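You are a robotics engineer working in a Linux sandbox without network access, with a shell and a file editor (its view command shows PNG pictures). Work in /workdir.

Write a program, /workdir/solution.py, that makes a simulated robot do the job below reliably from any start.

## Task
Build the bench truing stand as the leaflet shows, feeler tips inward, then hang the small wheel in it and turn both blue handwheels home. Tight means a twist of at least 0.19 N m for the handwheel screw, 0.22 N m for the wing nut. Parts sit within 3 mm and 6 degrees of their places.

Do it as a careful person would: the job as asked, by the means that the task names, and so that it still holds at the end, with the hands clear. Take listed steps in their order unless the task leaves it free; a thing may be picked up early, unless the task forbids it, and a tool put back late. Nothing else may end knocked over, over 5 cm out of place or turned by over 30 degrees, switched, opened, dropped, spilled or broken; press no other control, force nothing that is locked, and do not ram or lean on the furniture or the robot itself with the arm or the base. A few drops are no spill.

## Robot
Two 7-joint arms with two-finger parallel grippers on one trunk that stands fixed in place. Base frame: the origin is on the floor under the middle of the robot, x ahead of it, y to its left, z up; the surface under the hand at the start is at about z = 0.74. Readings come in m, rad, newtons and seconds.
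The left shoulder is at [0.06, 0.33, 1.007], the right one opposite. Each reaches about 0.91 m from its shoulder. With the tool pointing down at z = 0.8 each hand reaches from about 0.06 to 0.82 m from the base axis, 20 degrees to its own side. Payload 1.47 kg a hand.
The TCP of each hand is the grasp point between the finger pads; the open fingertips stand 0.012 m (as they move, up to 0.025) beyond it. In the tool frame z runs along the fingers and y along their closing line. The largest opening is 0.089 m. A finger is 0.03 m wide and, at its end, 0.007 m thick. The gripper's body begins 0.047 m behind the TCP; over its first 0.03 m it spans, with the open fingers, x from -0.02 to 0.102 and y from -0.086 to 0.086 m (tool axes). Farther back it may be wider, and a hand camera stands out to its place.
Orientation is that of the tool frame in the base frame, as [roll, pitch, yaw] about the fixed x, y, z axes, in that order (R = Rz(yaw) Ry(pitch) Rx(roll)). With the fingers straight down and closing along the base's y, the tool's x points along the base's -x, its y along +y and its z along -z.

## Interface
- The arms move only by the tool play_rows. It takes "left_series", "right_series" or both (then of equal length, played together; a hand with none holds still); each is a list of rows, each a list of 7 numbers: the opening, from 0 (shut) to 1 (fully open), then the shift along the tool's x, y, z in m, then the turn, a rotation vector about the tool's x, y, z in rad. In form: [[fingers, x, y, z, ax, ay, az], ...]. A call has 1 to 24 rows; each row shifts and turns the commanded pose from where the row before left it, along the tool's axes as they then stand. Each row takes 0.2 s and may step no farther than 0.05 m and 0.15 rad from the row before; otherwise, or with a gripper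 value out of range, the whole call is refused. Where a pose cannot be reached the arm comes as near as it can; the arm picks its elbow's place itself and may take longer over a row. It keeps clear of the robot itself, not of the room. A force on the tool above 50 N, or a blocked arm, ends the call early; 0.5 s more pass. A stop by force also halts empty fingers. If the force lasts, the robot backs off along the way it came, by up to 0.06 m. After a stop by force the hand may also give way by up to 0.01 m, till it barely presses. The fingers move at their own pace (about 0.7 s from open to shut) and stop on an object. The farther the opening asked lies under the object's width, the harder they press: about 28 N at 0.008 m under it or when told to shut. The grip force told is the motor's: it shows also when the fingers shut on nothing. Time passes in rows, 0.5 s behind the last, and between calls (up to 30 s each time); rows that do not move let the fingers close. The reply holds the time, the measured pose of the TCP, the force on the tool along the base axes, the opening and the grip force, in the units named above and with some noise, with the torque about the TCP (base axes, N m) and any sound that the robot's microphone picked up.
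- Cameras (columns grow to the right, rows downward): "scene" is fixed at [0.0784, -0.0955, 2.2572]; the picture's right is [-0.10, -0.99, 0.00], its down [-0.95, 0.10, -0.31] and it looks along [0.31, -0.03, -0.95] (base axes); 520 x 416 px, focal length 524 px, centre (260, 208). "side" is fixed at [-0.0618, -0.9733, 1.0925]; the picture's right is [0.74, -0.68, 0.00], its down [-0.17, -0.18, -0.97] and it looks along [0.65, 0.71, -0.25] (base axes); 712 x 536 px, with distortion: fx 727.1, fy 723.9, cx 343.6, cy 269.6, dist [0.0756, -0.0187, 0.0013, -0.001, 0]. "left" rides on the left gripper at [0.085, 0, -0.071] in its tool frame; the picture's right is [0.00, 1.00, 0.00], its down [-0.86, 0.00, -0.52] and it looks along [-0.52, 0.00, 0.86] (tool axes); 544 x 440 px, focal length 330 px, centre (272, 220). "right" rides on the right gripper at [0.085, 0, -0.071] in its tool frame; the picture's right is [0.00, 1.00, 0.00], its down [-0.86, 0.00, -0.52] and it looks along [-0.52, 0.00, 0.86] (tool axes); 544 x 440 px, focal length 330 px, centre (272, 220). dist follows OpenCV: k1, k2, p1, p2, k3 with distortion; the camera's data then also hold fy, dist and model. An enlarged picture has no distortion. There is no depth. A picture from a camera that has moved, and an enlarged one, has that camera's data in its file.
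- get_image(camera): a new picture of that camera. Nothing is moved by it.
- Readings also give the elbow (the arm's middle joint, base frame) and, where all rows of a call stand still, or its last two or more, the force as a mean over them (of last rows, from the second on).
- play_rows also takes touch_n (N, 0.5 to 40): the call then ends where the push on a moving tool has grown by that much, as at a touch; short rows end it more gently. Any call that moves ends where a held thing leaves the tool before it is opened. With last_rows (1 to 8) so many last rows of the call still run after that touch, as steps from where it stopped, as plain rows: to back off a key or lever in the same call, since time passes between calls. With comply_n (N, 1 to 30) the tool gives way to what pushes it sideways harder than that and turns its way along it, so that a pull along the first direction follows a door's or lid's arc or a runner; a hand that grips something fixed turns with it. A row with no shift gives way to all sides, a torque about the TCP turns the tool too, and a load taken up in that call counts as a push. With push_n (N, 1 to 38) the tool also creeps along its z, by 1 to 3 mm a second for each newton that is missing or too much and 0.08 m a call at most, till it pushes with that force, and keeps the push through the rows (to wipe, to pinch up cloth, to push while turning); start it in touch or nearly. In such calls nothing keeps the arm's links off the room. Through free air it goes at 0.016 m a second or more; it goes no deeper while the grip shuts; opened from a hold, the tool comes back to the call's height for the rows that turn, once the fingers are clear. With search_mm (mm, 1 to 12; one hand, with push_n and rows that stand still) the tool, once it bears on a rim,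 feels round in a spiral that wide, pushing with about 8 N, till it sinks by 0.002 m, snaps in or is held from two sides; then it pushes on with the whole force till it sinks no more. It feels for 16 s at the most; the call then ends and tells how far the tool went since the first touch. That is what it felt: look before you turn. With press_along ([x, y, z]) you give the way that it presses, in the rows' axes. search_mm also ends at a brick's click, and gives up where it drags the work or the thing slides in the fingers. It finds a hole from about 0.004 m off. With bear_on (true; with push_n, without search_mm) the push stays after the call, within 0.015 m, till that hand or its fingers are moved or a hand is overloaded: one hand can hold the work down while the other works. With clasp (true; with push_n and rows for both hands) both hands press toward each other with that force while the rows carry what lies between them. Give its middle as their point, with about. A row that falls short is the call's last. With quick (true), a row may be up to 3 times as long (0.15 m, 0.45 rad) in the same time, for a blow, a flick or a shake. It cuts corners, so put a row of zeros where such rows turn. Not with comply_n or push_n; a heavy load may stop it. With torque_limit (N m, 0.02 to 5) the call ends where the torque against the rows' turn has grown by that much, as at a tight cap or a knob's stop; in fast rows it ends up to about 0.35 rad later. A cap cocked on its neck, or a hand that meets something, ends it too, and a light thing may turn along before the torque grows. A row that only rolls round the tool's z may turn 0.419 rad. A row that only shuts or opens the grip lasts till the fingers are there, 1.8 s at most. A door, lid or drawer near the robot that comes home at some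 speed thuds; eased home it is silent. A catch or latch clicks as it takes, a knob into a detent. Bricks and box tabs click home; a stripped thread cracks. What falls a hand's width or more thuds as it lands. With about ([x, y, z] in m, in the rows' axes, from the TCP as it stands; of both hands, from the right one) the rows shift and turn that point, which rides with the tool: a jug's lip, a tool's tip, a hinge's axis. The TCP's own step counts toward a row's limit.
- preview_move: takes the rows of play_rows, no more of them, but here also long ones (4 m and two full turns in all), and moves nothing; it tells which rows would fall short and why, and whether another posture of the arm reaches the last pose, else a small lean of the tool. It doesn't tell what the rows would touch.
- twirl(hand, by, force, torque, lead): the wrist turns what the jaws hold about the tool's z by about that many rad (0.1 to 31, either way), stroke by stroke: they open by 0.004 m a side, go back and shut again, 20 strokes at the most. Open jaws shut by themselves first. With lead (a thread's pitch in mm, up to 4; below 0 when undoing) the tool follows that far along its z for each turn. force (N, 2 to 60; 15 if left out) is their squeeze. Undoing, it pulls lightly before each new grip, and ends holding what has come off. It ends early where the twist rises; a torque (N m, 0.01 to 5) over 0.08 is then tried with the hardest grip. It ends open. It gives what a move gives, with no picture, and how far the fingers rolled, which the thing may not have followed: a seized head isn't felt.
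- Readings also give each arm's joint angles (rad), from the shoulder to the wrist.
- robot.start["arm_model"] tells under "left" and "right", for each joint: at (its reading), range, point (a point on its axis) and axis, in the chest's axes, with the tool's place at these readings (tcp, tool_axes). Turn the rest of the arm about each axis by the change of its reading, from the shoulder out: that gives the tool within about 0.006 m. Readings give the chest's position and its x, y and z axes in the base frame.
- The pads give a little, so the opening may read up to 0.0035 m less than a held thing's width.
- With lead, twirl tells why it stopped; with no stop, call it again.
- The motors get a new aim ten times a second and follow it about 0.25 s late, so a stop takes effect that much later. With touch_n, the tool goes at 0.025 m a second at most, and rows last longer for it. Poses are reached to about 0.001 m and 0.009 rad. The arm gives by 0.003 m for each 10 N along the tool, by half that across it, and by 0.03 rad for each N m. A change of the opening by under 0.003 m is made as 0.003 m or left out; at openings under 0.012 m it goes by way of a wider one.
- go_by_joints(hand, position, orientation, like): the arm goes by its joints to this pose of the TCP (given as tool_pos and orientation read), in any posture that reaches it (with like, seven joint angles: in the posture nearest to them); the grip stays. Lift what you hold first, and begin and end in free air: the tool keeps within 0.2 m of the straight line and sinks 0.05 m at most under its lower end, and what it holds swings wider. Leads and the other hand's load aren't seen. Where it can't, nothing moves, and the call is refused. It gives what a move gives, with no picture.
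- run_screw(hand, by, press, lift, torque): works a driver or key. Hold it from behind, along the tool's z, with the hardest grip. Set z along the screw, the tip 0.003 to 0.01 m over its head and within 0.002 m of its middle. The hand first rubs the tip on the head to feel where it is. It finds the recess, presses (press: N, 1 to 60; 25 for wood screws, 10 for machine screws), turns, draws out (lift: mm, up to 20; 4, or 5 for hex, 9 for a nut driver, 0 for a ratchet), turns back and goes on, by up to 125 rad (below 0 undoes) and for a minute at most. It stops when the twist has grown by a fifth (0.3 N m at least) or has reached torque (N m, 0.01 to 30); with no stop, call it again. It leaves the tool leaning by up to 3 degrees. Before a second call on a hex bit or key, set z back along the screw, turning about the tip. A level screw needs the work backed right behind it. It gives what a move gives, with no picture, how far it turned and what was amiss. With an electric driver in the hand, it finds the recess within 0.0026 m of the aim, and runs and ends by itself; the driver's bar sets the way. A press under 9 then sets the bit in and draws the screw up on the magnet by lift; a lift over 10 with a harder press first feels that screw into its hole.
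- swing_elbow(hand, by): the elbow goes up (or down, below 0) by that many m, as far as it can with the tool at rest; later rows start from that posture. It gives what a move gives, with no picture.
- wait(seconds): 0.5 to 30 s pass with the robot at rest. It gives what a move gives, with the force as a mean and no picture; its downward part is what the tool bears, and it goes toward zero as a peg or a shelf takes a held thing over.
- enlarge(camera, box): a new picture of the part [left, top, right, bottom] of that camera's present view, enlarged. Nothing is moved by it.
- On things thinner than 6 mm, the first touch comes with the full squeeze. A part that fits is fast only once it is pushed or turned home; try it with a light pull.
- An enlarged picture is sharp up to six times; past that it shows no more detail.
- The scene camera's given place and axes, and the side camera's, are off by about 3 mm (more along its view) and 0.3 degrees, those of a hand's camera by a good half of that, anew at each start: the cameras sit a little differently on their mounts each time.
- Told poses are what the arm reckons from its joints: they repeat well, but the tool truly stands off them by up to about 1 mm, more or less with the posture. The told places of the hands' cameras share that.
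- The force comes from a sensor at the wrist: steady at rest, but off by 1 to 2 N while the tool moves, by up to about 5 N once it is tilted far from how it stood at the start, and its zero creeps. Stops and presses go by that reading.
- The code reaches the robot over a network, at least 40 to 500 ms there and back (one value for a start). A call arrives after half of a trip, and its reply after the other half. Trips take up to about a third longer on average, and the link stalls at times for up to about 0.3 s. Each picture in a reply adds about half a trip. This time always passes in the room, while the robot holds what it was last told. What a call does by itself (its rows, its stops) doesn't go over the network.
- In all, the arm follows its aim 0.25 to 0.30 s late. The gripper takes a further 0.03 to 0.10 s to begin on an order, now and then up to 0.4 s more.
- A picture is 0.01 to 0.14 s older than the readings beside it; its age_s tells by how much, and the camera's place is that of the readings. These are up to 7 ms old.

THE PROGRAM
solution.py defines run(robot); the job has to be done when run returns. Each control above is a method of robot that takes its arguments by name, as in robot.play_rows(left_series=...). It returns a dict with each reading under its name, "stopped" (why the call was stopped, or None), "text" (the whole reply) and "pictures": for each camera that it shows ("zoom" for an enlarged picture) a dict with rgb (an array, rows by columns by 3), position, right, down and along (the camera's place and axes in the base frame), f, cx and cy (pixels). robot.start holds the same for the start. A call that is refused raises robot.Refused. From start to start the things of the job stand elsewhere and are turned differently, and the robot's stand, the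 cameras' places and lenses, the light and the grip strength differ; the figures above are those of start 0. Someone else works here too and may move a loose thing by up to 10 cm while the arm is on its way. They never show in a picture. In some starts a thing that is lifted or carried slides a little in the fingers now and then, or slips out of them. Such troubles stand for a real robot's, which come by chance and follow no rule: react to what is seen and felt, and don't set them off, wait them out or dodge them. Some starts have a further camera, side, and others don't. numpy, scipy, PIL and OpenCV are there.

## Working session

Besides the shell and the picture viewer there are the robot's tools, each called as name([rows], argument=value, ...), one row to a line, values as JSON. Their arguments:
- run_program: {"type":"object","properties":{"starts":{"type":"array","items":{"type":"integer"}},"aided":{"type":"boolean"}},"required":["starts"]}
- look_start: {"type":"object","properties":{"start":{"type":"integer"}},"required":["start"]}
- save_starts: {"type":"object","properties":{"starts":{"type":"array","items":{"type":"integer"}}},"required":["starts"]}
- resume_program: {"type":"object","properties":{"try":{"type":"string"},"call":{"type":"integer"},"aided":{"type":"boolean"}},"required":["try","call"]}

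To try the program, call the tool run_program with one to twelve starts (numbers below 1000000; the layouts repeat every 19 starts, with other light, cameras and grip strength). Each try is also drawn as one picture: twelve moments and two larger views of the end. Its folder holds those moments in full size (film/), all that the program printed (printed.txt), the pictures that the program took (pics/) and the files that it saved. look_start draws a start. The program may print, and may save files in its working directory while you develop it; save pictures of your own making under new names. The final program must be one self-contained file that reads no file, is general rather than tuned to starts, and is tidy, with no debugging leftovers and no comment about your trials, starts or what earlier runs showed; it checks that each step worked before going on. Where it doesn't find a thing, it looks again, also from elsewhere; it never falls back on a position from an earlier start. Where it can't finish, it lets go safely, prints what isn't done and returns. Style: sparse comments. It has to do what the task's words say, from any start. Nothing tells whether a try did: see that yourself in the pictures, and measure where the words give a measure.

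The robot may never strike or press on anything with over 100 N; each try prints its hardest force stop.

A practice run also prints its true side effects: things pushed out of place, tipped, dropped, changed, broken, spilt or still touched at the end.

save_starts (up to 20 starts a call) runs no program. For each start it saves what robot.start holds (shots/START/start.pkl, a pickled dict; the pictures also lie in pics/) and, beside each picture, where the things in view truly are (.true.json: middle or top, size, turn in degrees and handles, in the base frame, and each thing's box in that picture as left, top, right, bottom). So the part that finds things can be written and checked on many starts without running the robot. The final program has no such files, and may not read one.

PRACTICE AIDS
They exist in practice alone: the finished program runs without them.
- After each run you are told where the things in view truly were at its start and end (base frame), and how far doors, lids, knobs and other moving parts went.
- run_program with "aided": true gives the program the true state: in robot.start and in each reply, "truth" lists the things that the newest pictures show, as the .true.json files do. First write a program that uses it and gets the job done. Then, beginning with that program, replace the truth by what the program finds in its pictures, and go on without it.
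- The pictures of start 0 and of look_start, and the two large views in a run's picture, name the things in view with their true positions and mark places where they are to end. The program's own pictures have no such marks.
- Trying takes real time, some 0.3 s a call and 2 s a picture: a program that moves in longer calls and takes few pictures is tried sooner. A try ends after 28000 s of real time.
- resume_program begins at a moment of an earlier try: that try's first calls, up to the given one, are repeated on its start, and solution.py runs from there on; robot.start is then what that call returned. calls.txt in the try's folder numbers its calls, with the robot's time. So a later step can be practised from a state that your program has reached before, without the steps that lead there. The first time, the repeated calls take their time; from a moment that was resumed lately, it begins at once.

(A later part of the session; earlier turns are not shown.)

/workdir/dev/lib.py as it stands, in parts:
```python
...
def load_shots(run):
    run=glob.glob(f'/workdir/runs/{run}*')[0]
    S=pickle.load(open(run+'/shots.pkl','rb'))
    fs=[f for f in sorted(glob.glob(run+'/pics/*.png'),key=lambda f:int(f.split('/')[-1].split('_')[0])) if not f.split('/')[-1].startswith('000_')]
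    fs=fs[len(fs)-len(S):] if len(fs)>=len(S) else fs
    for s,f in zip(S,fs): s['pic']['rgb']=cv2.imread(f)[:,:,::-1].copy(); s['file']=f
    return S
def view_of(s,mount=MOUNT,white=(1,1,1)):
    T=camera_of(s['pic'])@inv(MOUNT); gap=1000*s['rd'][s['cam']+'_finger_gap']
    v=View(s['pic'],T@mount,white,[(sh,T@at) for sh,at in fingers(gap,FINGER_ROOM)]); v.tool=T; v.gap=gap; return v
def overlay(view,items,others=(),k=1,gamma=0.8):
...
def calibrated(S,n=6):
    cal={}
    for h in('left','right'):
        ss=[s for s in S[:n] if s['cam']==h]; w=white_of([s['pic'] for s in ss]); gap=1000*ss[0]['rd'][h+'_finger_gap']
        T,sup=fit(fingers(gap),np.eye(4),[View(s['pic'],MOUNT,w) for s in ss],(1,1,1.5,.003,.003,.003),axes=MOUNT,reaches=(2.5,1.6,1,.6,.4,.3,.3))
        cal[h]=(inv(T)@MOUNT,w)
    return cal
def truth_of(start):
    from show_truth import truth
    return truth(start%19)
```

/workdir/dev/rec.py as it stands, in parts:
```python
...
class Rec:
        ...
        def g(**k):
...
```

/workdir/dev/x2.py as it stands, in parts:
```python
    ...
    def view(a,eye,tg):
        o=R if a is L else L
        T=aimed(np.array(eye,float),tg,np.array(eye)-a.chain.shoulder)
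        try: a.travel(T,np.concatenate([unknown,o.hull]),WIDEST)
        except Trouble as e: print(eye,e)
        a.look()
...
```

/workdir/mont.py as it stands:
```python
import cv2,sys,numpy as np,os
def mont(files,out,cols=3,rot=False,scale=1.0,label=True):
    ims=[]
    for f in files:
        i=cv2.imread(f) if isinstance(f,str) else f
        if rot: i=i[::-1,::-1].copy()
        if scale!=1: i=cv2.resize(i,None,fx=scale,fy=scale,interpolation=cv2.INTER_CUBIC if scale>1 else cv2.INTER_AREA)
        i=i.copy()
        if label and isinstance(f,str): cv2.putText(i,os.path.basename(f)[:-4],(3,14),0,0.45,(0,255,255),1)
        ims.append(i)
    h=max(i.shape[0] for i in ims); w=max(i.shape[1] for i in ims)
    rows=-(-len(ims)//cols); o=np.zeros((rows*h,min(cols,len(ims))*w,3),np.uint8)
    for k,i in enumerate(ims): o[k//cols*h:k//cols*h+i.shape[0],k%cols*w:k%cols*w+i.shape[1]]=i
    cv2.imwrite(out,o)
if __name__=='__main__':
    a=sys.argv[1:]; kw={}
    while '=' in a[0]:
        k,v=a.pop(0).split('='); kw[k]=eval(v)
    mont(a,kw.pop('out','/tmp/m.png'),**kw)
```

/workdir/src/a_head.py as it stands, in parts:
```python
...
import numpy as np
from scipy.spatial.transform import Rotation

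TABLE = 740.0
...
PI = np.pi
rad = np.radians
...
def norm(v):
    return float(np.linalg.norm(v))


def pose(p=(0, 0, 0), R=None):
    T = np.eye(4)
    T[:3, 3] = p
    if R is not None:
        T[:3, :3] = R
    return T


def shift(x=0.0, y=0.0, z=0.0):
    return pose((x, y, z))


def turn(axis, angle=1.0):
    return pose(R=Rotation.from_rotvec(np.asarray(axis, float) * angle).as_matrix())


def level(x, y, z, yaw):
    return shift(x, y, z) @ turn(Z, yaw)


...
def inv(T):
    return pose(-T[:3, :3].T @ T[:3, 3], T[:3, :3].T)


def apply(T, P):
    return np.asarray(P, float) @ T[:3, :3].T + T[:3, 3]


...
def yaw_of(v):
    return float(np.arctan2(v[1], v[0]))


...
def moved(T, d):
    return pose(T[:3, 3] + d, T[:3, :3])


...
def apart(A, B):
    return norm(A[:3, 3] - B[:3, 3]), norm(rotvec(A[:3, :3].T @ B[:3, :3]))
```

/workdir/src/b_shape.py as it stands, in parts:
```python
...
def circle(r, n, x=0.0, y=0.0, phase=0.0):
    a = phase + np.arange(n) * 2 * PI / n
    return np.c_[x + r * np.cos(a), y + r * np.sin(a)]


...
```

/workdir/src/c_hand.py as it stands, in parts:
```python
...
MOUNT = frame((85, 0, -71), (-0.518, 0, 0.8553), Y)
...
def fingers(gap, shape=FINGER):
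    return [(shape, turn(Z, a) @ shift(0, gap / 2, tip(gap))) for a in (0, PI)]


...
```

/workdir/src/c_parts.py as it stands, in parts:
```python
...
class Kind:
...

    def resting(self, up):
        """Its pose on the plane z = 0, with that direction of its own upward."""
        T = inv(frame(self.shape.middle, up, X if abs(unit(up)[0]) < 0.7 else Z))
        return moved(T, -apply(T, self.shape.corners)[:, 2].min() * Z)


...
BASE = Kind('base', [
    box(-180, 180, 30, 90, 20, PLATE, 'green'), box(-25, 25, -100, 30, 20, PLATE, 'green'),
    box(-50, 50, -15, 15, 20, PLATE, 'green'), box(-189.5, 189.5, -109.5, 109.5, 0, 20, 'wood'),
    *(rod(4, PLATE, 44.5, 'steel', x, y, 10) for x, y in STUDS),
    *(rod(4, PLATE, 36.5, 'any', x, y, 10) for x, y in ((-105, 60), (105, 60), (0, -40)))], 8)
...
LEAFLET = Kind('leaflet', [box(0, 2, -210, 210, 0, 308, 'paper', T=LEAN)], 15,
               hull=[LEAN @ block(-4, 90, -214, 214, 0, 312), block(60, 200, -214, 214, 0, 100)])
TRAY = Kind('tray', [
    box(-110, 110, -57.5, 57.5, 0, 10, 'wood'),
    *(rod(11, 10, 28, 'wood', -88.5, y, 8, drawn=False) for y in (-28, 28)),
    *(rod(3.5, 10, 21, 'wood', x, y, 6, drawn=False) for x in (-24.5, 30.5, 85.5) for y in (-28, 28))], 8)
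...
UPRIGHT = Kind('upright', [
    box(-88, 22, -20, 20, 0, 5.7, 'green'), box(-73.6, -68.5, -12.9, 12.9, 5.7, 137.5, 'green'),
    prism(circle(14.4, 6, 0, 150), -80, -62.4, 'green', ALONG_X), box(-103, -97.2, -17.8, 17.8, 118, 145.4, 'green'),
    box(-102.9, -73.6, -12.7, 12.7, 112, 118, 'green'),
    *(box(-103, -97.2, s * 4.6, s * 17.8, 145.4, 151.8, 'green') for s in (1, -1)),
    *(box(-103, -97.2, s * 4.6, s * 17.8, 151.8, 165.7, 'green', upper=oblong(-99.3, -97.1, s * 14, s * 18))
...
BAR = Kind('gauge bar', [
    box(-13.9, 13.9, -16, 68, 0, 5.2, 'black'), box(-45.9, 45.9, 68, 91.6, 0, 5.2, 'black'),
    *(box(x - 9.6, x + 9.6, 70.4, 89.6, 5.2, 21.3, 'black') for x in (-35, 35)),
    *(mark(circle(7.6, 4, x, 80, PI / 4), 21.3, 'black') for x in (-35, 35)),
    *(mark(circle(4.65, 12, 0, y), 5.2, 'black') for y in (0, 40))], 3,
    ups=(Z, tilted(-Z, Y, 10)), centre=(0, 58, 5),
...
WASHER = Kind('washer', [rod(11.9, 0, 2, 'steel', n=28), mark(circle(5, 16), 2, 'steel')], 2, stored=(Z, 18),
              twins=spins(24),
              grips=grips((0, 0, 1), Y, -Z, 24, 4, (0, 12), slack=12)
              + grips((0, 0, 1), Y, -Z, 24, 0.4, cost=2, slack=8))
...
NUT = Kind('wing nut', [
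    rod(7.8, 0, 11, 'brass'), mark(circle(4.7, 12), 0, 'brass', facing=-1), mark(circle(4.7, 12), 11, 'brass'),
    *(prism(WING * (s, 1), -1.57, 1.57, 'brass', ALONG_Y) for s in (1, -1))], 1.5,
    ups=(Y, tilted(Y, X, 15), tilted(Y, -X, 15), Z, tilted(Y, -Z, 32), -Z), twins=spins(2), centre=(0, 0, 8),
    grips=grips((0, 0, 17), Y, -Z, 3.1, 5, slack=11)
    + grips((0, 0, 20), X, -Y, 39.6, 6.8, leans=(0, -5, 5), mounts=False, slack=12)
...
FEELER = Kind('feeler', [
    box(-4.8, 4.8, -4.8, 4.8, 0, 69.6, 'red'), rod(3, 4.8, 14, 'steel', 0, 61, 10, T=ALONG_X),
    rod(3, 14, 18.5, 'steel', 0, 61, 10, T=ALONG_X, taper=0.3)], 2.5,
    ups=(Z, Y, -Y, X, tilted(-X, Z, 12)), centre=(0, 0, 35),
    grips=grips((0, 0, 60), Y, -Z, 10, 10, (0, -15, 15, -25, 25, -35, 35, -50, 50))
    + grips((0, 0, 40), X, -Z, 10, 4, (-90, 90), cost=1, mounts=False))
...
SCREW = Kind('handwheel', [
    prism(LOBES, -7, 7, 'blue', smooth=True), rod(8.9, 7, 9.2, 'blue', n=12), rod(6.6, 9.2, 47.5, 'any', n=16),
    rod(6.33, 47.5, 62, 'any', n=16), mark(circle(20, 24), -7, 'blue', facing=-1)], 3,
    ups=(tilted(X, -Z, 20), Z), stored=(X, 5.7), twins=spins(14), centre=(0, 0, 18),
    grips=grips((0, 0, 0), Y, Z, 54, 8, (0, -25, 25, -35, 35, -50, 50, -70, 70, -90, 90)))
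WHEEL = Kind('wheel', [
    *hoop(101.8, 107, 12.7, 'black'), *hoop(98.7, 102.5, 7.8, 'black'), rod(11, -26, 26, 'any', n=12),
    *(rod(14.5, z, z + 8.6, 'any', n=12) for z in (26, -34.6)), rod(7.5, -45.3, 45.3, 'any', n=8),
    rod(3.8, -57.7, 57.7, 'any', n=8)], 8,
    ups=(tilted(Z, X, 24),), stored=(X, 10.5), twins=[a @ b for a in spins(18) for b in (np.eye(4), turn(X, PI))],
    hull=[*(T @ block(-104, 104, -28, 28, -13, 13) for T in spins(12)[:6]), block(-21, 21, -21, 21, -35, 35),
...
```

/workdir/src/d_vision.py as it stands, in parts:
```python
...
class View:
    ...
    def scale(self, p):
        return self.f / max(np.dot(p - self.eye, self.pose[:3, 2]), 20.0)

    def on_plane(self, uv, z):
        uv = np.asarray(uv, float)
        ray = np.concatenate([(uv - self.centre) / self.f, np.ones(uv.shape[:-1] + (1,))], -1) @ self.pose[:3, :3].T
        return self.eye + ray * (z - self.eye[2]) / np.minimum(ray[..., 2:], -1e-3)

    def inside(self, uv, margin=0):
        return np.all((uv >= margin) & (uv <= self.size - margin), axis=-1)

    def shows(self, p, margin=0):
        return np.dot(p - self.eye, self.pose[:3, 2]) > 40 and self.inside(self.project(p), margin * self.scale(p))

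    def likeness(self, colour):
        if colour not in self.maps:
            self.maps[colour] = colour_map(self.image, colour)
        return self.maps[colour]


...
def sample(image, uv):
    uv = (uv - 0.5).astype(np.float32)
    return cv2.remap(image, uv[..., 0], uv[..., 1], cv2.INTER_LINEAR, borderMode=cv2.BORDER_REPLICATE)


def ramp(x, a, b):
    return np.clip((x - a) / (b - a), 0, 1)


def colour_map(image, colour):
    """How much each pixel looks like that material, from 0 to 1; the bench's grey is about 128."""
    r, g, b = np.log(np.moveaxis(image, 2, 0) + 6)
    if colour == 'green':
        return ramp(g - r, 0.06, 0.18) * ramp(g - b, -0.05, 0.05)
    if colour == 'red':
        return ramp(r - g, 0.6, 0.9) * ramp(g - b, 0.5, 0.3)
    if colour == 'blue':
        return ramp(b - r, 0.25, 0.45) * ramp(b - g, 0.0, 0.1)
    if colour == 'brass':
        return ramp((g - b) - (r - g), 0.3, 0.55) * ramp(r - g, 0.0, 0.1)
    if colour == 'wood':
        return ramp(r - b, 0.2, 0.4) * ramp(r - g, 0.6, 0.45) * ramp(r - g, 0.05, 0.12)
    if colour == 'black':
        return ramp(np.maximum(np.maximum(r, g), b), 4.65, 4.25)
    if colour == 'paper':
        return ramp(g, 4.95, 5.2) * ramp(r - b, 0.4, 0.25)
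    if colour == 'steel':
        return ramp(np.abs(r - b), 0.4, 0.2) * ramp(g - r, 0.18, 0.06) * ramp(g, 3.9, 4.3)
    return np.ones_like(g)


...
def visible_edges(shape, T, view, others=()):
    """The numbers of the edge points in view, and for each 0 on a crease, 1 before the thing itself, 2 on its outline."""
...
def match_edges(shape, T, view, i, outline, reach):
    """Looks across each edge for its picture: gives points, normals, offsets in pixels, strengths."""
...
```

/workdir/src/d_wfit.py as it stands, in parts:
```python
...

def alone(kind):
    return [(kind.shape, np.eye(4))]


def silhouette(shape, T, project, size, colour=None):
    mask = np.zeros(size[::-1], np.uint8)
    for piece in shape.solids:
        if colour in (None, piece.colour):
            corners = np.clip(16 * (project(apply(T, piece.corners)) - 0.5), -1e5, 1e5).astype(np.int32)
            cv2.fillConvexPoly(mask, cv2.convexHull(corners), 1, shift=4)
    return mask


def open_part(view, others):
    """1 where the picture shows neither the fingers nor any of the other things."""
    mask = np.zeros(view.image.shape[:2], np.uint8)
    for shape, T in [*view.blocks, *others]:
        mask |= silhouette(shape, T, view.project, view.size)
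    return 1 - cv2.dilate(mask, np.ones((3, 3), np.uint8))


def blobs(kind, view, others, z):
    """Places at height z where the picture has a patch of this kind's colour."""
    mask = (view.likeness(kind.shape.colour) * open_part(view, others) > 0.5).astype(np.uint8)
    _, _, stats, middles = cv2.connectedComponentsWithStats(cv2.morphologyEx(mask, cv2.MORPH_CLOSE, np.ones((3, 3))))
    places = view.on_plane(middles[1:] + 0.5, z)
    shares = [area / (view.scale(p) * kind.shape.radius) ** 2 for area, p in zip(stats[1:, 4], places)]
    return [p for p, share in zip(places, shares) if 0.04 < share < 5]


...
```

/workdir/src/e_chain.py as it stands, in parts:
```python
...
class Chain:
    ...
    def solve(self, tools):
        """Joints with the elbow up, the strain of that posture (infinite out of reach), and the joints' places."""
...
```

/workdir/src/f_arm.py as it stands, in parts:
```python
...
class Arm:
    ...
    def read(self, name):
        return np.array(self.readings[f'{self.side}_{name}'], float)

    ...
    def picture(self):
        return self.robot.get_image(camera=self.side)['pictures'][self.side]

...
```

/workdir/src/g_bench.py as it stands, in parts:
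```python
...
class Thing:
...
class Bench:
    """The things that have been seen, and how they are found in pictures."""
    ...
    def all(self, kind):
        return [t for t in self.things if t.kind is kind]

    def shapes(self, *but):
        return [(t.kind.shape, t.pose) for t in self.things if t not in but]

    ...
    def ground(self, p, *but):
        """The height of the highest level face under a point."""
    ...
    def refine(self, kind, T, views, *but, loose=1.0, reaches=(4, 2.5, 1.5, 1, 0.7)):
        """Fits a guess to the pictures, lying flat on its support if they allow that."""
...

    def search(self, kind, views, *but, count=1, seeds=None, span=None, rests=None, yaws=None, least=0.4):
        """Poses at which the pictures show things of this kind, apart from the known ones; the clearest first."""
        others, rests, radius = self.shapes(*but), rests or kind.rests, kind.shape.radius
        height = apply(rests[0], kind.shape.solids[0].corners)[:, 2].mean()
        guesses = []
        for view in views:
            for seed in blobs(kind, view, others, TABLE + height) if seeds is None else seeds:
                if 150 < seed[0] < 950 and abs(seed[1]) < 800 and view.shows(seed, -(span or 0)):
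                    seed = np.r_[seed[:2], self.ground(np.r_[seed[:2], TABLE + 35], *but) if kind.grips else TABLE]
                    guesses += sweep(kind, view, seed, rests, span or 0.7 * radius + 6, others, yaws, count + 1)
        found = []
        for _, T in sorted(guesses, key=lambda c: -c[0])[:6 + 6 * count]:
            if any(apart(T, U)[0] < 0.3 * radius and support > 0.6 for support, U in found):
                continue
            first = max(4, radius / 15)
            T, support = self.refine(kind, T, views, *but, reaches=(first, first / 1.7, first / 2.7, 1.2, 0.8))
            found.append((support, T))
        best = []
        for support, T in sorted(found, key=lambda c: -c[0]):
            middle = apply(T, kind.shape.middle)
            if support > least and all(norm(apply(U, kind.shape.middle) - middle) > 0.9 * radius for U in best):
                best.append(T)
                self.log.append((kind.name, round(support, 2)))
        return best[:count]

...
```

View /tmp/m.png

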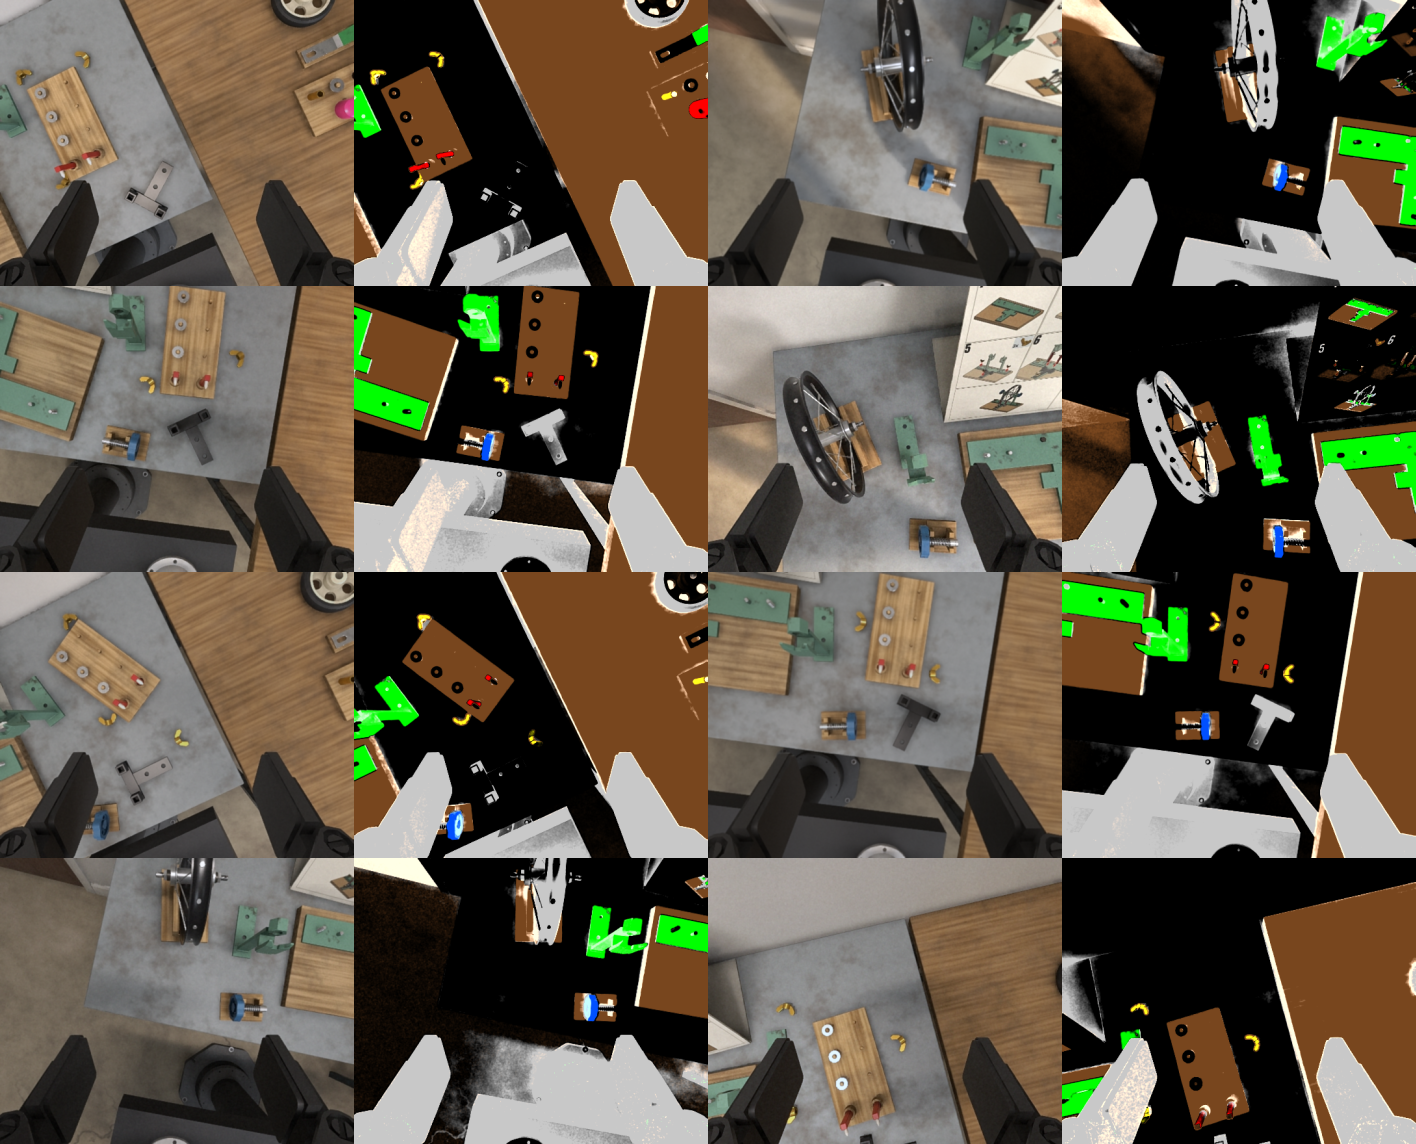

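```bash
cd /workdir; python3 - <<'E'
s=open('src/d_wfit.py').read()
i=s.index('def blobs(')
s=s[:i]+'''def blobs(kind, view, free, z):
    """Patches of this kind's colour: their size against the thing's, and their place if they lie at height z."""
    mask = (view.likeness(kind.shape.colour) * free > 0.5).astype(np.uint8)
    _, _, stats, middles = cv2.connectedComponentsWithStats(cv2.morphologyEx(mask, cv2.MORPH_CLOSE, np.ones((3, 3))))
    places = view.on_plane(middles[1:] + 0.5, z)
    shares = [area / (view.scale(p) * kind.shape.radius) ** 2 for area, p in zip(stats[1:, 4], places)]
    return [(share, p) for p, share in zip(places, shares) if 0.04 < share < 5]


def sweep(kind, view, free, seed, rests, span, yaws=None, keep=2):
    """Tries each rest at each yaw within `span` of the seed, on a level plane laid into the picture."""
    shape = kind.shape
    cell = float(np.clip(shape.radius / 22, 0.7, 5))
    height = seed[2] + apply(rests[0], shape.solids[0].corners)[:, 2].mean()
    margin, reach = int(1.5 * shape.radius / cell) + 4, int(span / cell) + 1
    grid = seed[:2] + cell * np.stack(np.meshgrid(*[np.arange(-margin - reach, margin + reach + 1)] * 2), 2)
    uv = view.project(np.dstack([grid, np.full(grid.shape[:2], height)]))
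    blur = max(0.4 * cell * view.scale(seed), 0.3)
    flat = np.log(sample(cv2.GaussianBlur(view.image, (0, 0), blur), uv) + 25)
    slope = cv2.Sobel(flat, cv2.CV_32F, 1, 0) + 1j * cv2.Sobel(flat, cv2.CV_32F, 0, 1)
    grain = np.sum(slope ** 2, 2) / (np.sum(np.abs(slope) ** 2, 2) + 0.15)
    like = sample(cv2.GaussianBlur(view.likeness(shape.colour), (0, 0), blur), uv)
    size, side = [fft.next_fast_len(len(grid), True)] * 2, 2 * margin + 1
    field = fft.rfft2(np.float32([grain.real, grain.imag, like - 0.3] * (view.inside(uv, 2) * sample(free, uv))), size)

    def project(Q):
        return (view.on_plane(view.project(Q), height)[:, :2] - seed[:2]) / cell + margin + 0.5

    found = []
    for number, rest in enumerate(rests):
        period = 2 * PI / np.sum(kind.twins[:, :3, :3] @ rest[2, :3] @ rest[2, :3] > 0.9999)
        for yaw in np.arange(0, period, max(rad(6), 4.5 * cell / shape.radius)) if yaws is None else yaws:
            T = level(*seed, yaw) @ rest
            mask = silhouette(shape, T, project, (side, side), shape.colour).astype(np.float32)
            soft = cv2.GaussianBlur(mask, (0, 0), 1.0)
            rim = cv2.Sobel(soft, cv2.CV_32F, 1, 0) + 1j * cv2.Sobel(soft, cv2.CV_32F, 0, 1)
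            rim = rim ** 2 / (np.abs(rim) + 1e-3) / (np.abs(rim).sum() + 1)
            halo = cv2.dilate(mask, np.ones((7, 7))) - mask
            fill = mask / (mask.sum() + 1) - 0.7 * halo / (halo.sum() + 1)
            template = fft.rfft2(np.float32([rim.real, rim.imag, fill]), size)
            response = fft.irfft2(np.sum(field * template.conj(), 0), size)[:2 * reach + 1, :2 * reach + 1].copy()
            for _ in range(keep if span > 2 * shape.radius else 1):
                _, score, _, at = cv2.minMaxLoc(response)
                found.append((score - 0.01 * number, moved(T, cell * np.r_[np.array(at) - reach, 0])))
                cv2.circle(response, at, int(shape.radius / cell), -1, -1)
    best = []
    for score, T in sorted(found, key=lambda c: -c[0]):
        if len(best) < keep and not any(kind.alike(T, U, 0.5 * shape.radius, 0.5) for _, U in best):
            best.append((score, T))
    return best
'''
s=s.replace("return 1 - cv2.dilate(mask, np.ones((3, 3), np.uint8))","return np.float32(1 - cv2.dilate(mask, np.ones((3, 3), np.uint8)))")
s=s.replace('''    for piece in shape.solids:
        if colour in (None, piece.colour):
            corners = np.clip(16 * (project(apply(T, piece.corners)) - 0.5), -1e5, 1e5).astype(np.int32)
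            cv2.fillConvexPoly(mask, cv2.convexHull(corners), 1, shift=4)
''','''    corners = np.clip(16 * (project(apply(T, shape.corners)) - 0.5), -1e5, 1e5).astype(np.int32)
    for piece in shape.solids:
        if colour in (None, piece.colour):
            cv2.fillConvexPoly(mask, cv2.convexHull(corners[:len(piece.corners)]), 1, shift=4)
        corners = corners[len(piece.corners):]
''')
open('src/d_wfit.py','w').write(s)
s=open('src/a_head.py').read()
s=s.replace("from scipy.spatial","from scipy import fft\nfrom scipy.spatial")
open('src/a_head.py','w').write(s)
s=open('src/c_parts.py').read()
s=s.replace('''    def resting(self, up):''','''    def nearest(self, T, U):
        """That twin of the pose T which is turned most like U."""
        twins = T @ self.twins
        return twins[np.argmax(np.sum(twins[:, :3, :3] * U[:3, :3], (1, 2)))]

    def alike(self, T, U, off, twist):
        middle = pose(self.shape.middle)
        return np.all(np.less(apart(self.nearest(T, U) @ middle, U @ middle), (off, twist)))

    def resting(self, up):''')
open('src/c_parts.py','w').write(s)
s=open('src/d_vision.py').read()
s=s.replace("return ramp(np.maximum(np.maximum(r, g), b), 4.65, 4.25)","return ramp(np.maximum(np.maximum(r, g), b), 4.65, 4.25) * ramp(np.abs(r - b), 0.6, 0.35)")
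open('src/d_vision.py','w').write(s)
s=open('src/g_bench.py').read()
i=s.index('    def search(')
s=s[:i]+'''    def seeds(self, kind, views, free, height):
        """Places worth a closer search, each with the views that show most of it."""
        patches = sorted(((share, p, v) for v, view in enumerate(views)
                          for share, p in blobs(kind, view, free[v], TABLE + height)), key=lambda c: -c[0])
        groups = []
        for _, p, v in patches:
            if 180 < p[0] < 950 and all(norm(p - base.middle) < 700 for base in self.all(BASE)):
                near = [g for g in groups if norm(g[0][0] - p) < 0.7 * kind.shape.radius + 8]
                (near[0] if near else groups).append((p, v) if near else [(p, v)])
        return [seed for group in groups for seed in group[:2]]

    def search(self, kind, views, *but, count=1, seeds=None, span=None, rests=None, yaws=None, least=0.4):
        """Poses at which the pictures show things of this kind, apart from the known ones; the clearest first."""
        rests, radius = rests or kind.rests, kind.shape.radius
        free = [open_part(view, self.shapes(*but)) for view in views]
        if seeds is None:
            seeds = self.seeds(kind, views, free, apply(rests[0], kind.shape.solids[0].corners)[:, 2].mean())
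        else:
            seeds = [(p, v) for p in seeds for v, view in enumerate(views) if view.shows(p, -0.5 * span)]
        guesses, tried, found = [], [], []
        for p, v in seeds:
            p = np.r_[p[:2], self.ground(np.r_[p[:2], TABLE + 35], *but) if kind.grips else TABLE]
            guesses += sweep(kind, views[v], free[v], p, rests, span or 0.7 * radius + 6, yaws, count + 1)
        for score, T in sorted(guesses, key=lambda c: -c[0]):
            if len(tried) < 4 + 4 * count and not any(kind.alike(T, U, 0.15 * radius + 2, 0.2) for U in tried):
                first = max(4, radius / 15)
                U, support = self.refine(kind, T, views, *but, reaches=(first, first / 1.7, first / 2.7, 1.2, 0.8))
                tried.append(T)
                found.append((support, U, score))
        best = []
        self.log.append(kind.name[:5] + ':')
        for support, T, score in sorted(found, key=lambda c: -c[0]):
            if not any(kind.alike(T, U, 0.9 * radius, 4) for _, U in best):
                best.append((support, T))
                if len(best) < count + 2: self.log.append('%d/%d' % (100 * support, 100 * score))
        return [T for support, T in best[:count] if support > least]

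    log = []

    def add(self, kind, count, views, **how):
        missing = count - len(self.all(kind))
        if missing > 0:
            self.things += [Thing(kind, T) for T in self.search(kind, views, count=missing, **how)]

    def take_stock(self, views):
        self.add(BASE, 1, views)
        for base in self.all(BASE):
            self.add(LEAFLET, 1, views, seeds=[base.middle + (140, 0, 0)], span=90, yaws=rad(np.arange(-12, 13, 3)),
                     least=0.25)
        for kind, count in ((UPRIGHT, 2), (WHEEL, 1), (SCREW, 2), (TRAY, 1), (BAR, 1)):
            self.add(kind, count, views, rests=kind.rests[:1])
        self.add(FEELER, 2, views, rests=FEELER.rests[:1])
        self.add(NUT, 3, views, rests=NUT.rests[:4])
        self.add(WASHER, 3, views, seeds=[t.middle for t in self.all(TRAY)], span=110, rests=[shift(0, 0, 8)])
'''
open('src/g_bench.py','w').write(s)
E
cat > dev/t_stock.py <<'E'
exec(open('/workdir/dev/lib.py').read())
NAMES={'base':'stand base','upright':'stand upright','gauge bar':'gauge bar','washer':'stud washer','wing nut':'wing nut','feeler':'rim feeler','handwheel':'handwheel screw','wheel':'small spoked wheel'}
ims=[]
for run in sys.argv[1:]:
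    S=load_shots(run); cal=calibrated(S,7); V=[view_of(s,*cal[s['cam']]) for s in S[:7]]
    B=Bench(); Bench.log=[]; t=time.time(); B.take_stock(V); tr=truth_of(int(run.split('start')[1]))
    print(run,'%.1fs'%(time.time()-t),' '.join(B.log))
    o=[]
    for n,N in NAMES.items():
        for x in tr:
            if x['name']==N:
                d=min([t.middle-1000*np.array(x['centre']) for t in B.things if t.kind.name==n]+[np.full(3,999)],key=norm)
                if norm(d)>3.5: o.append('%s(%.0f %.0f %.0f)'%(n[:5],*d))
    if o: print('   OFF',' '.join(o))
    ims=[overlay(v,B.shapes()) for v in V]
    pickle.dump([(t.kind.name,t.pose) for t in B.things],open('/tmp/stock_%s.pkl'%run,'wb'))
mont(ims,'/tmp/m.png',cols=4,scale=.65)
E
export OMP_NUM_THREADS=1 OPENBLAS_NUM_THREADS=1; (python3 dev/t_stock.py 008_start{4,5,6} > /tmp/a &  python3 dev/t_stock.py 008_start{7,8,9} > /tmp/b; wait); cat /tmp/a /tmp/b
```

```text
008_start4 11.7s base: 63/114 27/30 leafl: 64/52 uprig: 70/102 57/92 wheel: 69/104 9/54 handw: 62/122 55/113 35/87 tray: 74/140 33/42 gauge: 64/158 42/38 feele: 40/32 27/64 wing : 60/99 49/105 45/85 washe: 35/42 32/44 18/59 18/36
   OFF washe(999 999 999) washe(999 999 999) washe(999 999 999) wing (3 2 -0) wing (5 0 -0) feele(3 54 1) feele(3 -2 1)
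008_start5 9.0s base: 72/138 7/28 leafl: 77/49 uprig: 68/111 61/105 wheel: 23/82 9/57 handw: 57/126 52/114 37/83 tray: 86/135 56/64 gauge: 67/151 22/68 feele: wing : 61/100 57/104 56/99 washe: 35/37 25/38 22/43 17/38
   OFF washe(999 999 999) washe(999 999 999) washe(999 999 999) feele(999 999 999) feele(999 999 999) wheel(999 999 999)
008_start6 9.3s base: 77/114 7/29 leafl: 84/42 uprig: 71/91 54/109 wheel: 19/50 19/79 handw: 57/73 46/104 41/118 tray: 85/133 36/56 gauge: 72/154 25/53 feele: 48/57 30/27 wing : 61/101 59/111 56/100 washe: 28/44 25/36 23/38 22/39
   OFF gauge(-2 -2 -3) washe(999 999 999) washe(999 999 999) washe(999 999 999) wing (-1 -3 -3) feele(1 -56 -2) wheel(999 999 999)
008_start7 13.7s base: 63/146 16/37 leafl: 65/46 uprig: 35/102 30/106 wheel: 55/97 16/60 handw: 54/128 43/118 37/107 tray: 89/144 21/57 gauge: 61/88 31/63 feele: 54/26 wing : 54/106 53/101 50/111 washe: 21/57 20/41 17/48 17/42
   OFF uprig(999 999 999) uprig(999 999 999) washe(999 999 999) washe(999 999 999) washe(999 999 999) feele(-9 -55 -0)
008_start8 9.1s base: 77/135 5/35 leafl: 71/54 uprig: 65/105 64/80 wheel: 59/110 9/41 handw: 68/111 55/116 34/86 tray: 83/131 44/39 gauge: 59/145 20/49 feele: 59/33 wing : 60/99 51/76 47/92 washe: 27/52 25/39 19/33 19/58
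   OFF washe(999 999 999) washe(999 999 999) washe(999 999 999) feele(26 -50 -2)
008_start9 9.5s base: 71/133 7/37 leafl: 60/37 uprig: 68/99 60/86 wheel: 23/92 19/54 handw: 57/120 56/82 33/87 tray: 80/126 32/53 gauge: 60/136 25/63 feele: 41/48 31/30 wing : 53/95 49/98 41/89 washe: 33/41 21/42 20/34 20/52
   OFF washe(999 999 999) washe(999 999 999) washe(999 999 999) feele(0 -55 -2) wheel(999 999 999)
```

```bash
cd /workdir; python3 - <<'E'
s=open('src/d_wfit.py').read()
i=s.index('def alone(')
s='''def pulls(shape, T, view, seen, reach):
    """Edge points, how their misses change as they move, the misses, their trust, and the outline found and due."""
    i, outline = seen
    P, normal, miss, strength, weight = match_edges(shape, T, view, i, outline, reach)
    scale = view.scale(P.mean(0))
    Q = (P - view.eye) @ view.pose[:3, :3]
    slope = view.f / Q[:, 2:] * np.c_[normal, -np.sum(normal * Q[:, :2], 1) / Q[:, 2]] @ view.pose[:3, :3].T
    sure = strength * weight / (1 + (miss / max(0.6 * reach * scale, 0.6)) ** 2) ** 2 / max(1, 0.24 * scale) ** 2
    due = weight * (outline == 2)
    return P, slope, miss, sure, np.array([np.sum((strength * due)[np.abs(miss) < max(1.2, 0.6 * scale)]), due.sum()])


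def levers(P, slope, axes):
    return np.c_[slope @ axes[:3, :3], np.cross(P - axes[:3, 3], slope) @ axes[:3, :3]]


def nudge(step):
    return pose(step[:3]) @ turn(step[3:])


def fit(parts, T, views, spread, others=(), reaches=(3, 2, 1.3, 0.9, 0.6), axes=None):
    """Moves the parts, as one body at T, till their edges lie on those of the pictures.

    `spread` tells how far it may plausibly shift along and turn about the axes of the pose `axes`.
    Gives the pose and the share of its outline that the pictures bear out.
    """
    axes = pose(apply(T @ parts[0][1], parts[0][0].middle)) if axes is None else axes
    trust, gone, seen = 1 / np.square(spread), np.zeros(6), {}
    for number, reach in enumerate(reaches):
        H, b, outline = np.diag(trust), -trust * gone, np.array([0.0, 8.0])
        for (v, view), (k, (shape, offset)) in itertools.product(enumerate(views), enumerate(parts)):
            if number % 3 == 0:
                rest = [(s, T @ at) for s, at in parts[:k] + parts[k + 1:]]
                seen[v, k] = visible_edges(shape, T @ offset, view, [*others, *rest])
            if len(seen[v, k][0]) > 3:
                P, slope, miss, sure, share = pulls(shape, T @ offset, view, seen[v, k], reach)
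                J = levers(P, slope, axes)
                H, b, outline = H + J.T @ (J * sure[:, None]), b + J.T @ (sure * miss), outline + share
        step = np.linalg.solve(H, b)
        T = axes @ nudge(step) @ inv(axes) @ T
        axes, gone = moved(axes, axes[:3, :3] @ step[:3]), gone + step
    return T, outline[0] / outline[1]


'''+s[i:]
open('src/d_wfit.py','w').write(s)
E
cat > dev/t_adj.py <<'E'
exec(open('/workdir/dev/lib.py').read())
K={k.name:k for k in (BASE,LEAFLET,TRAY,UPRIGHT,BAR,WASHER,NUT,FEELER,SCREW,WHEEL)}
NAMES={'base':'stand base','upright':'stand upright','gauge bar':'gauge bar','handwheel':'handwheel screw'}
def adjust(things,V,mounts,perview=False):
    n=12+6*len(things)+6*len(V); gone=np.zeros(n)
    trust=1/np.square(np.r_[[1.7,1.7,2.5,.006,.006,.006]*2,[9,9,.1,.002,.002,.1]*len(things),([.5,.5,.5,.001,.001,.001] if perview else [1e-3]*3+[1e-6]*3)*len(V)])
    for reach in (5,4,3,2,1.5,1,.8,.8):
        H,b=np.diag(trust),-trust*gone; tot=np.zeros(2)
        for vi,v in enumerate(V):
            c=6*(v.cam=='right'); v.pose=v.tool@mounts[v.cam]
            items=[(t.kind.shape,t.pose,k) for k,t in enumerate(things) if t.kind is not LEAFLET]+[(s,v.tool@at,None) for s,at in fingers(v.gap)]
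            for sh,T,k in items:
                blocks=v.blocks
                if k is None: v.blocks=[]
                seen=visible_edges(sh,T,v,[(t.kind.shape,t.pose) for t in things if t.pose is not T] if k is not None else [])
                v.blocks=blocks
                if len(seen[0])<4: continue
                P,slope,miss,sure,share=pulls(sh,T,v,seen,reach if k is not None else reach/2.5)
                J=np.zeros((len(P),n)); J[:,c:c+6]=-levers(P,slope,v.pose)
                if k is not None:
                    J[:,12+6*k:18+6*k]=levers(P,slope,pose(things[k].middle)); tot+=share
                    o=12+6*len(things)+6*vi; J[:,o:o+6]=-levers(P,slope,v.tool)
                else: sure=sure*FW
                H+=J.T@(J*sure[:,None]); b+=J.T@(sure*miss)
        st=np.linalg.solve(H,b); gone+=st
        for c,h in enumerate(('left','right')): mounts[h]=mounts[h]@nudge(st[6*c:6*c+6])
        for k,t in enumerate(things): A=pose(t.middle); t.pose=A@nudge(st[12+6*k:18+6*k])@inv(A)@t.pose
        for vi,v in enumerate(V): o=12+6*len(things)+6*vi; v.tool=v.tool@nudge(st[o:o+6])
    return gone,tot[0]/tot[1]
FW=0.2
for run in sys.argv[1:]:
  for pv in (False,True):
    S=load_shots(run); cal=calibrated(S,7); st=int(run.split('start')[1])
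    d=pickle.load(open(f'/workdir/shots/{st}/start.pkl','rb'))
    S+=[dict(pic=d['pictures'][h],cam=h,rd=d) for h in('left','right')]
    V=[view_of(s,MOUNT,cal[s['cam']][1]) for s in S]
    for v,s in zip(V,S): v.cam=s['cam']
    things=[Thing(K[n],T) for n,T in pickle.load(open('/tmp/stock_%s.pkl'%run,'rb')) if n in('base','leaflet','upright','tray','gauge bar','handwheel')]
    tr=truth_of(st)
    def errs(): return np.array([min([t.middle-1000*np.array(x['centre']) for x in tr if x['name']==NAMES[t.kind.name]],key=norm) for t in things if t.kind.name in NAMES])
    e0=errs(); m=dict(left=MOUNT,right=MOUNT); g,sup=adjust(things,V,m,pv); e1=errs()
    print(run[4:],'L',g[:3],np.degrees(g[3:6]),'R',g[6:9],np.degrees(g[9:12]),'sup %.2f'%sup,'err',np.sqrt((e0[:,:2]**2).mean(0)),np.sqrt((e1[:,:2]**2).mean(0)))
E
export OMP_NUM_THREADS=1 OPENBLAS_NUM_THREADS=1; (python3 dev/t_adj.py 008_start{4,5,6} > /tmp/a &  python3 dev/t_adj.py 008_start{7,8,9} > /tmp/b; wait); cat /tmp/a /tmp/b
```

```text
start4 L [0.19 0.32 0.89] [ 0.03 -0.07 -0.17] R [-1.01 -0.33 -1.28] [ 0.01  0.12 -0.29] sup 0.72 err [1.74 1.88] [1.22 1.02]
start4 L [0.15 0.57 0.43] [ 0.08 -0.1  -0.24] R [-1.23 -0.31 -1.33] [ 0.01  0.18 -0.38] sup 0.78 err [1.74 1.88] [1.02 0.58]
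start5 L [0.8  0.64 0.59] [ 0.07 -0.14 -0.41] R [-0.27  1.85  1.36] [ 0.04  0.1  -0.39] sup 0.74 err [0.54 1.27] [0.47 0.89]
start5 L [0.78 0.56 0.67] [ 0.05 -0.13 -0.4 ] R [-0.31  1.85  1.4 ] [ 0.04  0.11 -0.42] sup 0.74 err [0.54 1.27] [0.5  0.89]
start6 L [ 0.35  1.13 -2.23] [ 0.07 -0.06  0.01] R [1.42 0.34 0.56] [0.17 0.03 0.03] sup 0.75 err [1.69 1.26] [1.35 0.73]
start6 L [ 0.39  0.79 -1.72] [ 0.03 -0.11 -0.03] R [1.68 0.   1.08] [ 0.13 -0.07  0.09] sup 0.77 err [1.69 1.26] [1.11 0.14]
start7 L [ 1.32  1.7  -0.99] [ 0.13  0.07 -0.04] R [ 0.1  -0.02  3.54] [-0.09  0.16 -0.3 ] sup 0.78 err [1.28 1.33] [0.56 0.96]
start7 L [ 1.36  1.48 -0.66] [ 0.11  0.08 -0.01] R [-0.26  0.05  2.89] [-0.02  0.19 -0.34] sup 0.80 err [1.28 1.33] [0.52 1.17]
start8 L [-0.11  2.18 -1.45] [0.23 0.01 0.16] R [ 0.61 -0.63 -3.56] [0.04 0.13 0.09] sup 0.76 err [0.63 1.01] [0.74 0.7 ]
start8 L [-0.09  1.23 -0.13] [0.1  0.02 0.18] R [ 0.62 -0.78 -3.32] [0.03 0.13 0.13] sup 0.77 err [0.63 1.01] [0.65 0.66]
start9 L [-0.72  1.   -2.33] [-0.04 -0.07  0.09] R [-0.03 -0.47  1.46] [-0.03 -0.09  0.24] sup 0.73 err [1.42 0.87] [1.34 0.72]
start9 L [-0.64  0.93 -2.17] [-0.03 -0.12  0.1 ] R [-0.04 -0.47  1.45] [-0.02 -0.07  0.26] sup 0.75 err [1.42 0.87] [1.23 0.78]
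```

```bash
cd /workdir; cat > dev/t_crop.py <<'E'
exec(open('/workdir/dev/lib.py').read())
K={k.name:k for k in (BASE,LEAFLET,TRAY,UPRIGHT,BAR,WASHER,NUT,FEELER,SCREW,WHEEL)}
name,colour,half=sys.argv[1],sys.argv[2],int(sys.argv[3]); ims=[]
for run in sys.argv[4:]:
    S=load_shots(run); cal=calibrated(S,7); V=[view_of(s,*cal[s['cam']]) for s in S[:7]]
    p=np.mean([1000*np.array(x['centre']) for x in truth_of(int(run.split('start')[1])) if name in x['name']],0)
    sh=[(K[n].shape,T) for n,T in pickle.load(open('/tmp/stock_%s.pkl'%run,'rb'))]
    for v in sorted(V,key=lambda v:norm(v.project(p)-(272,170)))[:2]:
        c=tuple(map(float,v.project(p))); k=170/half/2
        ims.append(cv2.resize(cv2.getRectSubPix(np.clip(v.image,0,255)[:,:,::-1].astype(np.uint8),(2*half,2*half),c),(170,170),interpolation=cv2.INTER_CUBIC))
        ims.append(cv2.resize(cv2.getRectSubPix(np.dstack([255*v.likeness(colour)]*3).astype(np.uint8),(2*half,2*half),c),(170,170)))
mont(ims,'/tmp/m.png',cols=8)
E
python3 dev/t_crop.py feeler red 40 008_start{4,5,6,7,8,9}; cp /tmp/m.png /tmp/m1.png;  python3 dev/t_crop.py wheel black 130 008_start{5,6,9,10}; python3 mont.py cols=1 label=False /tmp/m1.png /tmp/m.png
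```

```text
Traceback (most recent call last):
  File "/workdir/dev/t_crop.py", line 7, in <module>
    sh=[(K[n].shape,T) for n,T in pickle.load(open('/tmp/stock_%s.pkl'%run,'rb'))]
                                              ~~~~^^^^^^^^^^^^^^^^^^^^^^^^^^^^^^
FileNotFoundError: [Errno 2] No such file or directory: '/tmp/stock_008_start10.pkl'
```

View /tmp/m.png

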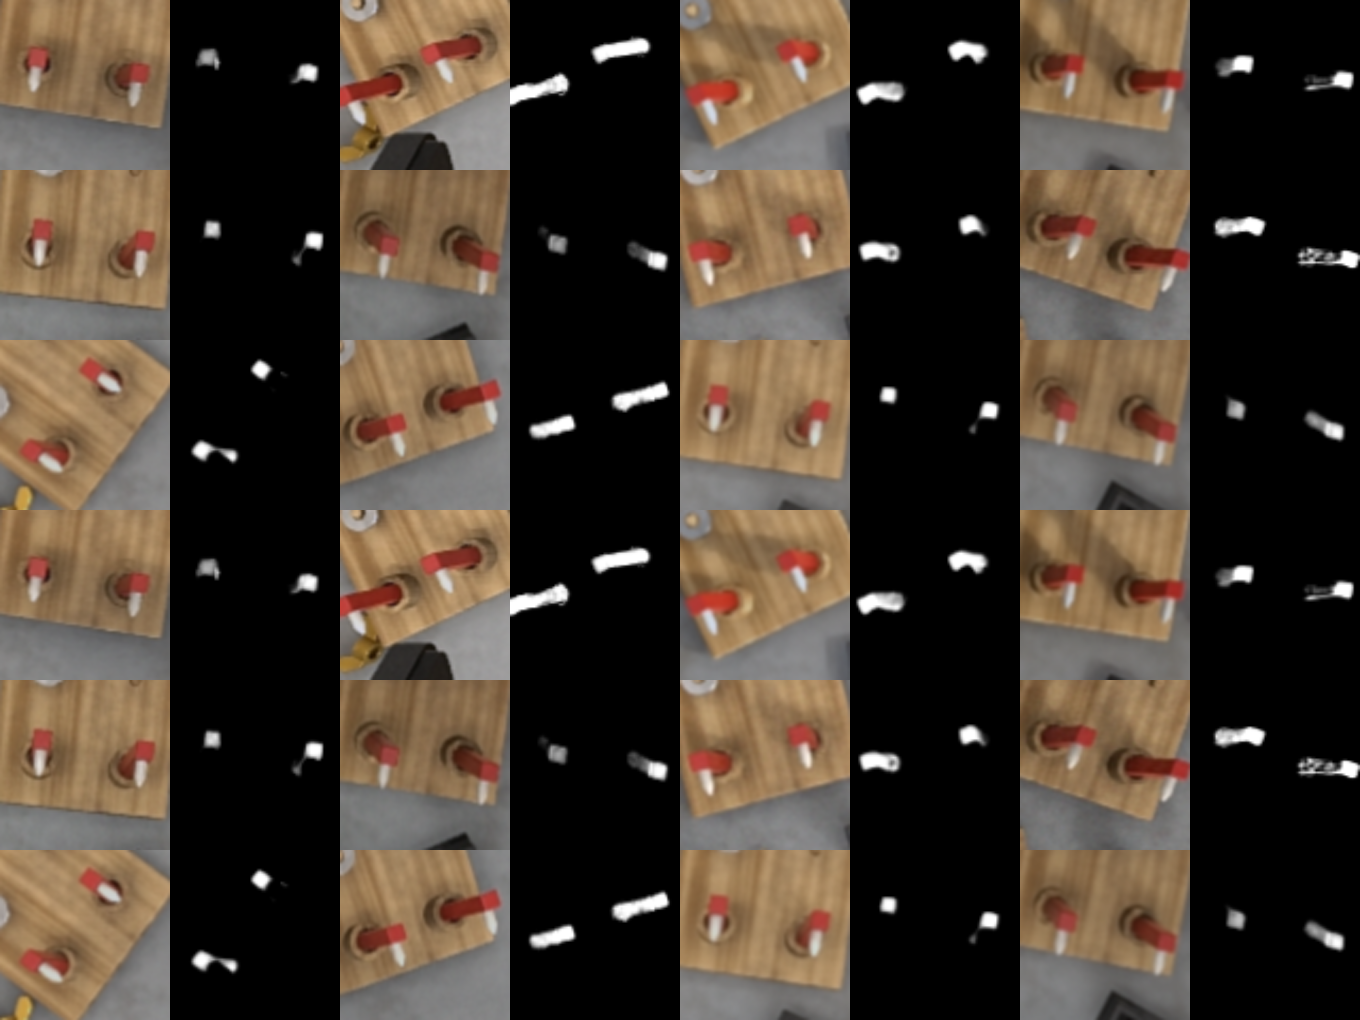

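```bash
cd /workdir; python3 - <<'E'
s=open('src/d_wfit.py').read()
s=s.replace('''def open_part(view, others):
    """1 where the picture shows neither the fingers nor any of the other things."""
    mask = np.zeros(view.image.shape[:2], np.uint8)
    for shape, T in [*view.blocks, *others]:
''','''def open_part(view, others, colour):
    """1 where the picture shows neither the fingers nor a known thing that could pass for this colour."""
    mask = np.zeros(view.image.shape[:2], np.uint8)
    for shape, T in [*view.blocks, *((s, T) for s, T in others if {colour, 'paper'} & set(s.colours))]:
''')
open('src/d_wfit.py','w').write(s)
s=open('src/g_bench.py').read()
s=s.replace("open_part(view, self.shapes(*but))","open_part(view, self.shapes(*but), kind.shape.colour)")
open('src/g_bench.py','w').write(s)
s=open('src/d_vision.py').read()
s=s.replace("return ramp(r - g, 0.6, 0.9) * ramp(g - b, 0.5, 0.3)","return ramp((r - g) - np.abs(g - b), 0.2, 0.5)")
open('src/d_vision.py','w').write(s)
E
cat > /tmp/t.py <<'E'
exec(open('/workdir/dev/lib.py').read())
ims=[]
for run in sys.argv[1:]:
    S=load_shots(run); cal=calibrated(S,7); V=[view_of(s,*cal[s['cam']]) for s in S[:7]]
    x=[x for x in truth_of(int(run.split('start')[1])) if 'spoked' in x['name']][0]; p=1000*np.array(x['centre'])
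    B=Bench(); free=[open_part(v,[], 'black') for v in V]
    for q,v in B.seeds(WHEEL,V,free,117):
        if norm(q-p)<150:
            for sc,T in sweep(WHEEL,V[v],free[v],np.r_[q[:2],TABLE],WHEEL.rests[:1],0.7*WHEEL.shape.radius+6,None,1):
                U,sup=B.refine(WHEEL,T,V,reaches=(10,6,4,1.2,.8))
                print(run,v,q-p,round(sc,2),T[:3,3]-p,round(np.degrees(yaw_of(T[:3,2])),1),'->',U[:3,3]-p,U[:3,2],round(sup,2),x['yaw'])
    T=level(*p[:2],TABLE,rad(x['yaw']+90))@WHEEL.rests[0]
    for k in (2,3): ims.append(overlay(V[k],[(WHEEL.shape,T)]))
print(WHEEL.rests[0],WHEEL.shape.radius)
mont(ims,'/tmp/m.png',cols=3,scale=.8)
E
python3 /tmp/t.py 008_start{5,6,9}
```

```text
008_start5 3 [ 8.6  -9.64 -1.  ] 0.71 [-15.95  -4.73  -0.23] 105.5 -> [-13.69  -5.94  -0.23] [-0.3   0.96 -0.  ] 0.19 -157.0
008_start5 2 [55.59 47.92 -1.  ] 0.58 [16.31  8.64 -0.23] 105.5 -> [16.15  9.63 -6.22] [-0.29  0.96  0.02] 0.21 -157.0
008_start6 2 [10.16 25.78 -1.  ] 0.82 [ 0.34  6.14 -0.23] 82.0 -> [ 2.04  6.86 -5.35] [ 0.13  0.99 -0.  ] 0.39 177.0
008_start6 2 [ 0.32 29.2  -1.  ] 0.8 [ 0.32  4.65 -0.23] 82.0 -> [ 1.76  4.43 -4.89] [ 0.1   0.99 -0.  ] 0.41 177.0
008_start6 3 [-87.39   2.25  -1.  ] 0.31 [-38.29   2.25  -0.23] 93.8 -> [-38.59   0.13  -0.23] [-0.05  1.    0.  ] 0.12 177.0
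008_start9 2 [17.46 37.77 -1.  ] 0.89 [ 2.73  3.4  -0.23] 82.0 -> [ 1.3   1.25 -0.24] [0.19 0.98 0.  ] 0.61 170.0
008_start9 3 [-54.12  18.32  -1.  ] 0.45 [-19.75   8.5   -0.23] 82.0 -> [-18.89   6.55  -0.23] [0.12 0.99 0.  ] 0.19 170.0
[[  0.     0.     1.     0.  ]
 [  0.    -1.     0.     0.  ]
 [  1.     0.     0.   117.77]
 [  0.     0.     0.     1.  ]] 108.02161507593402
```

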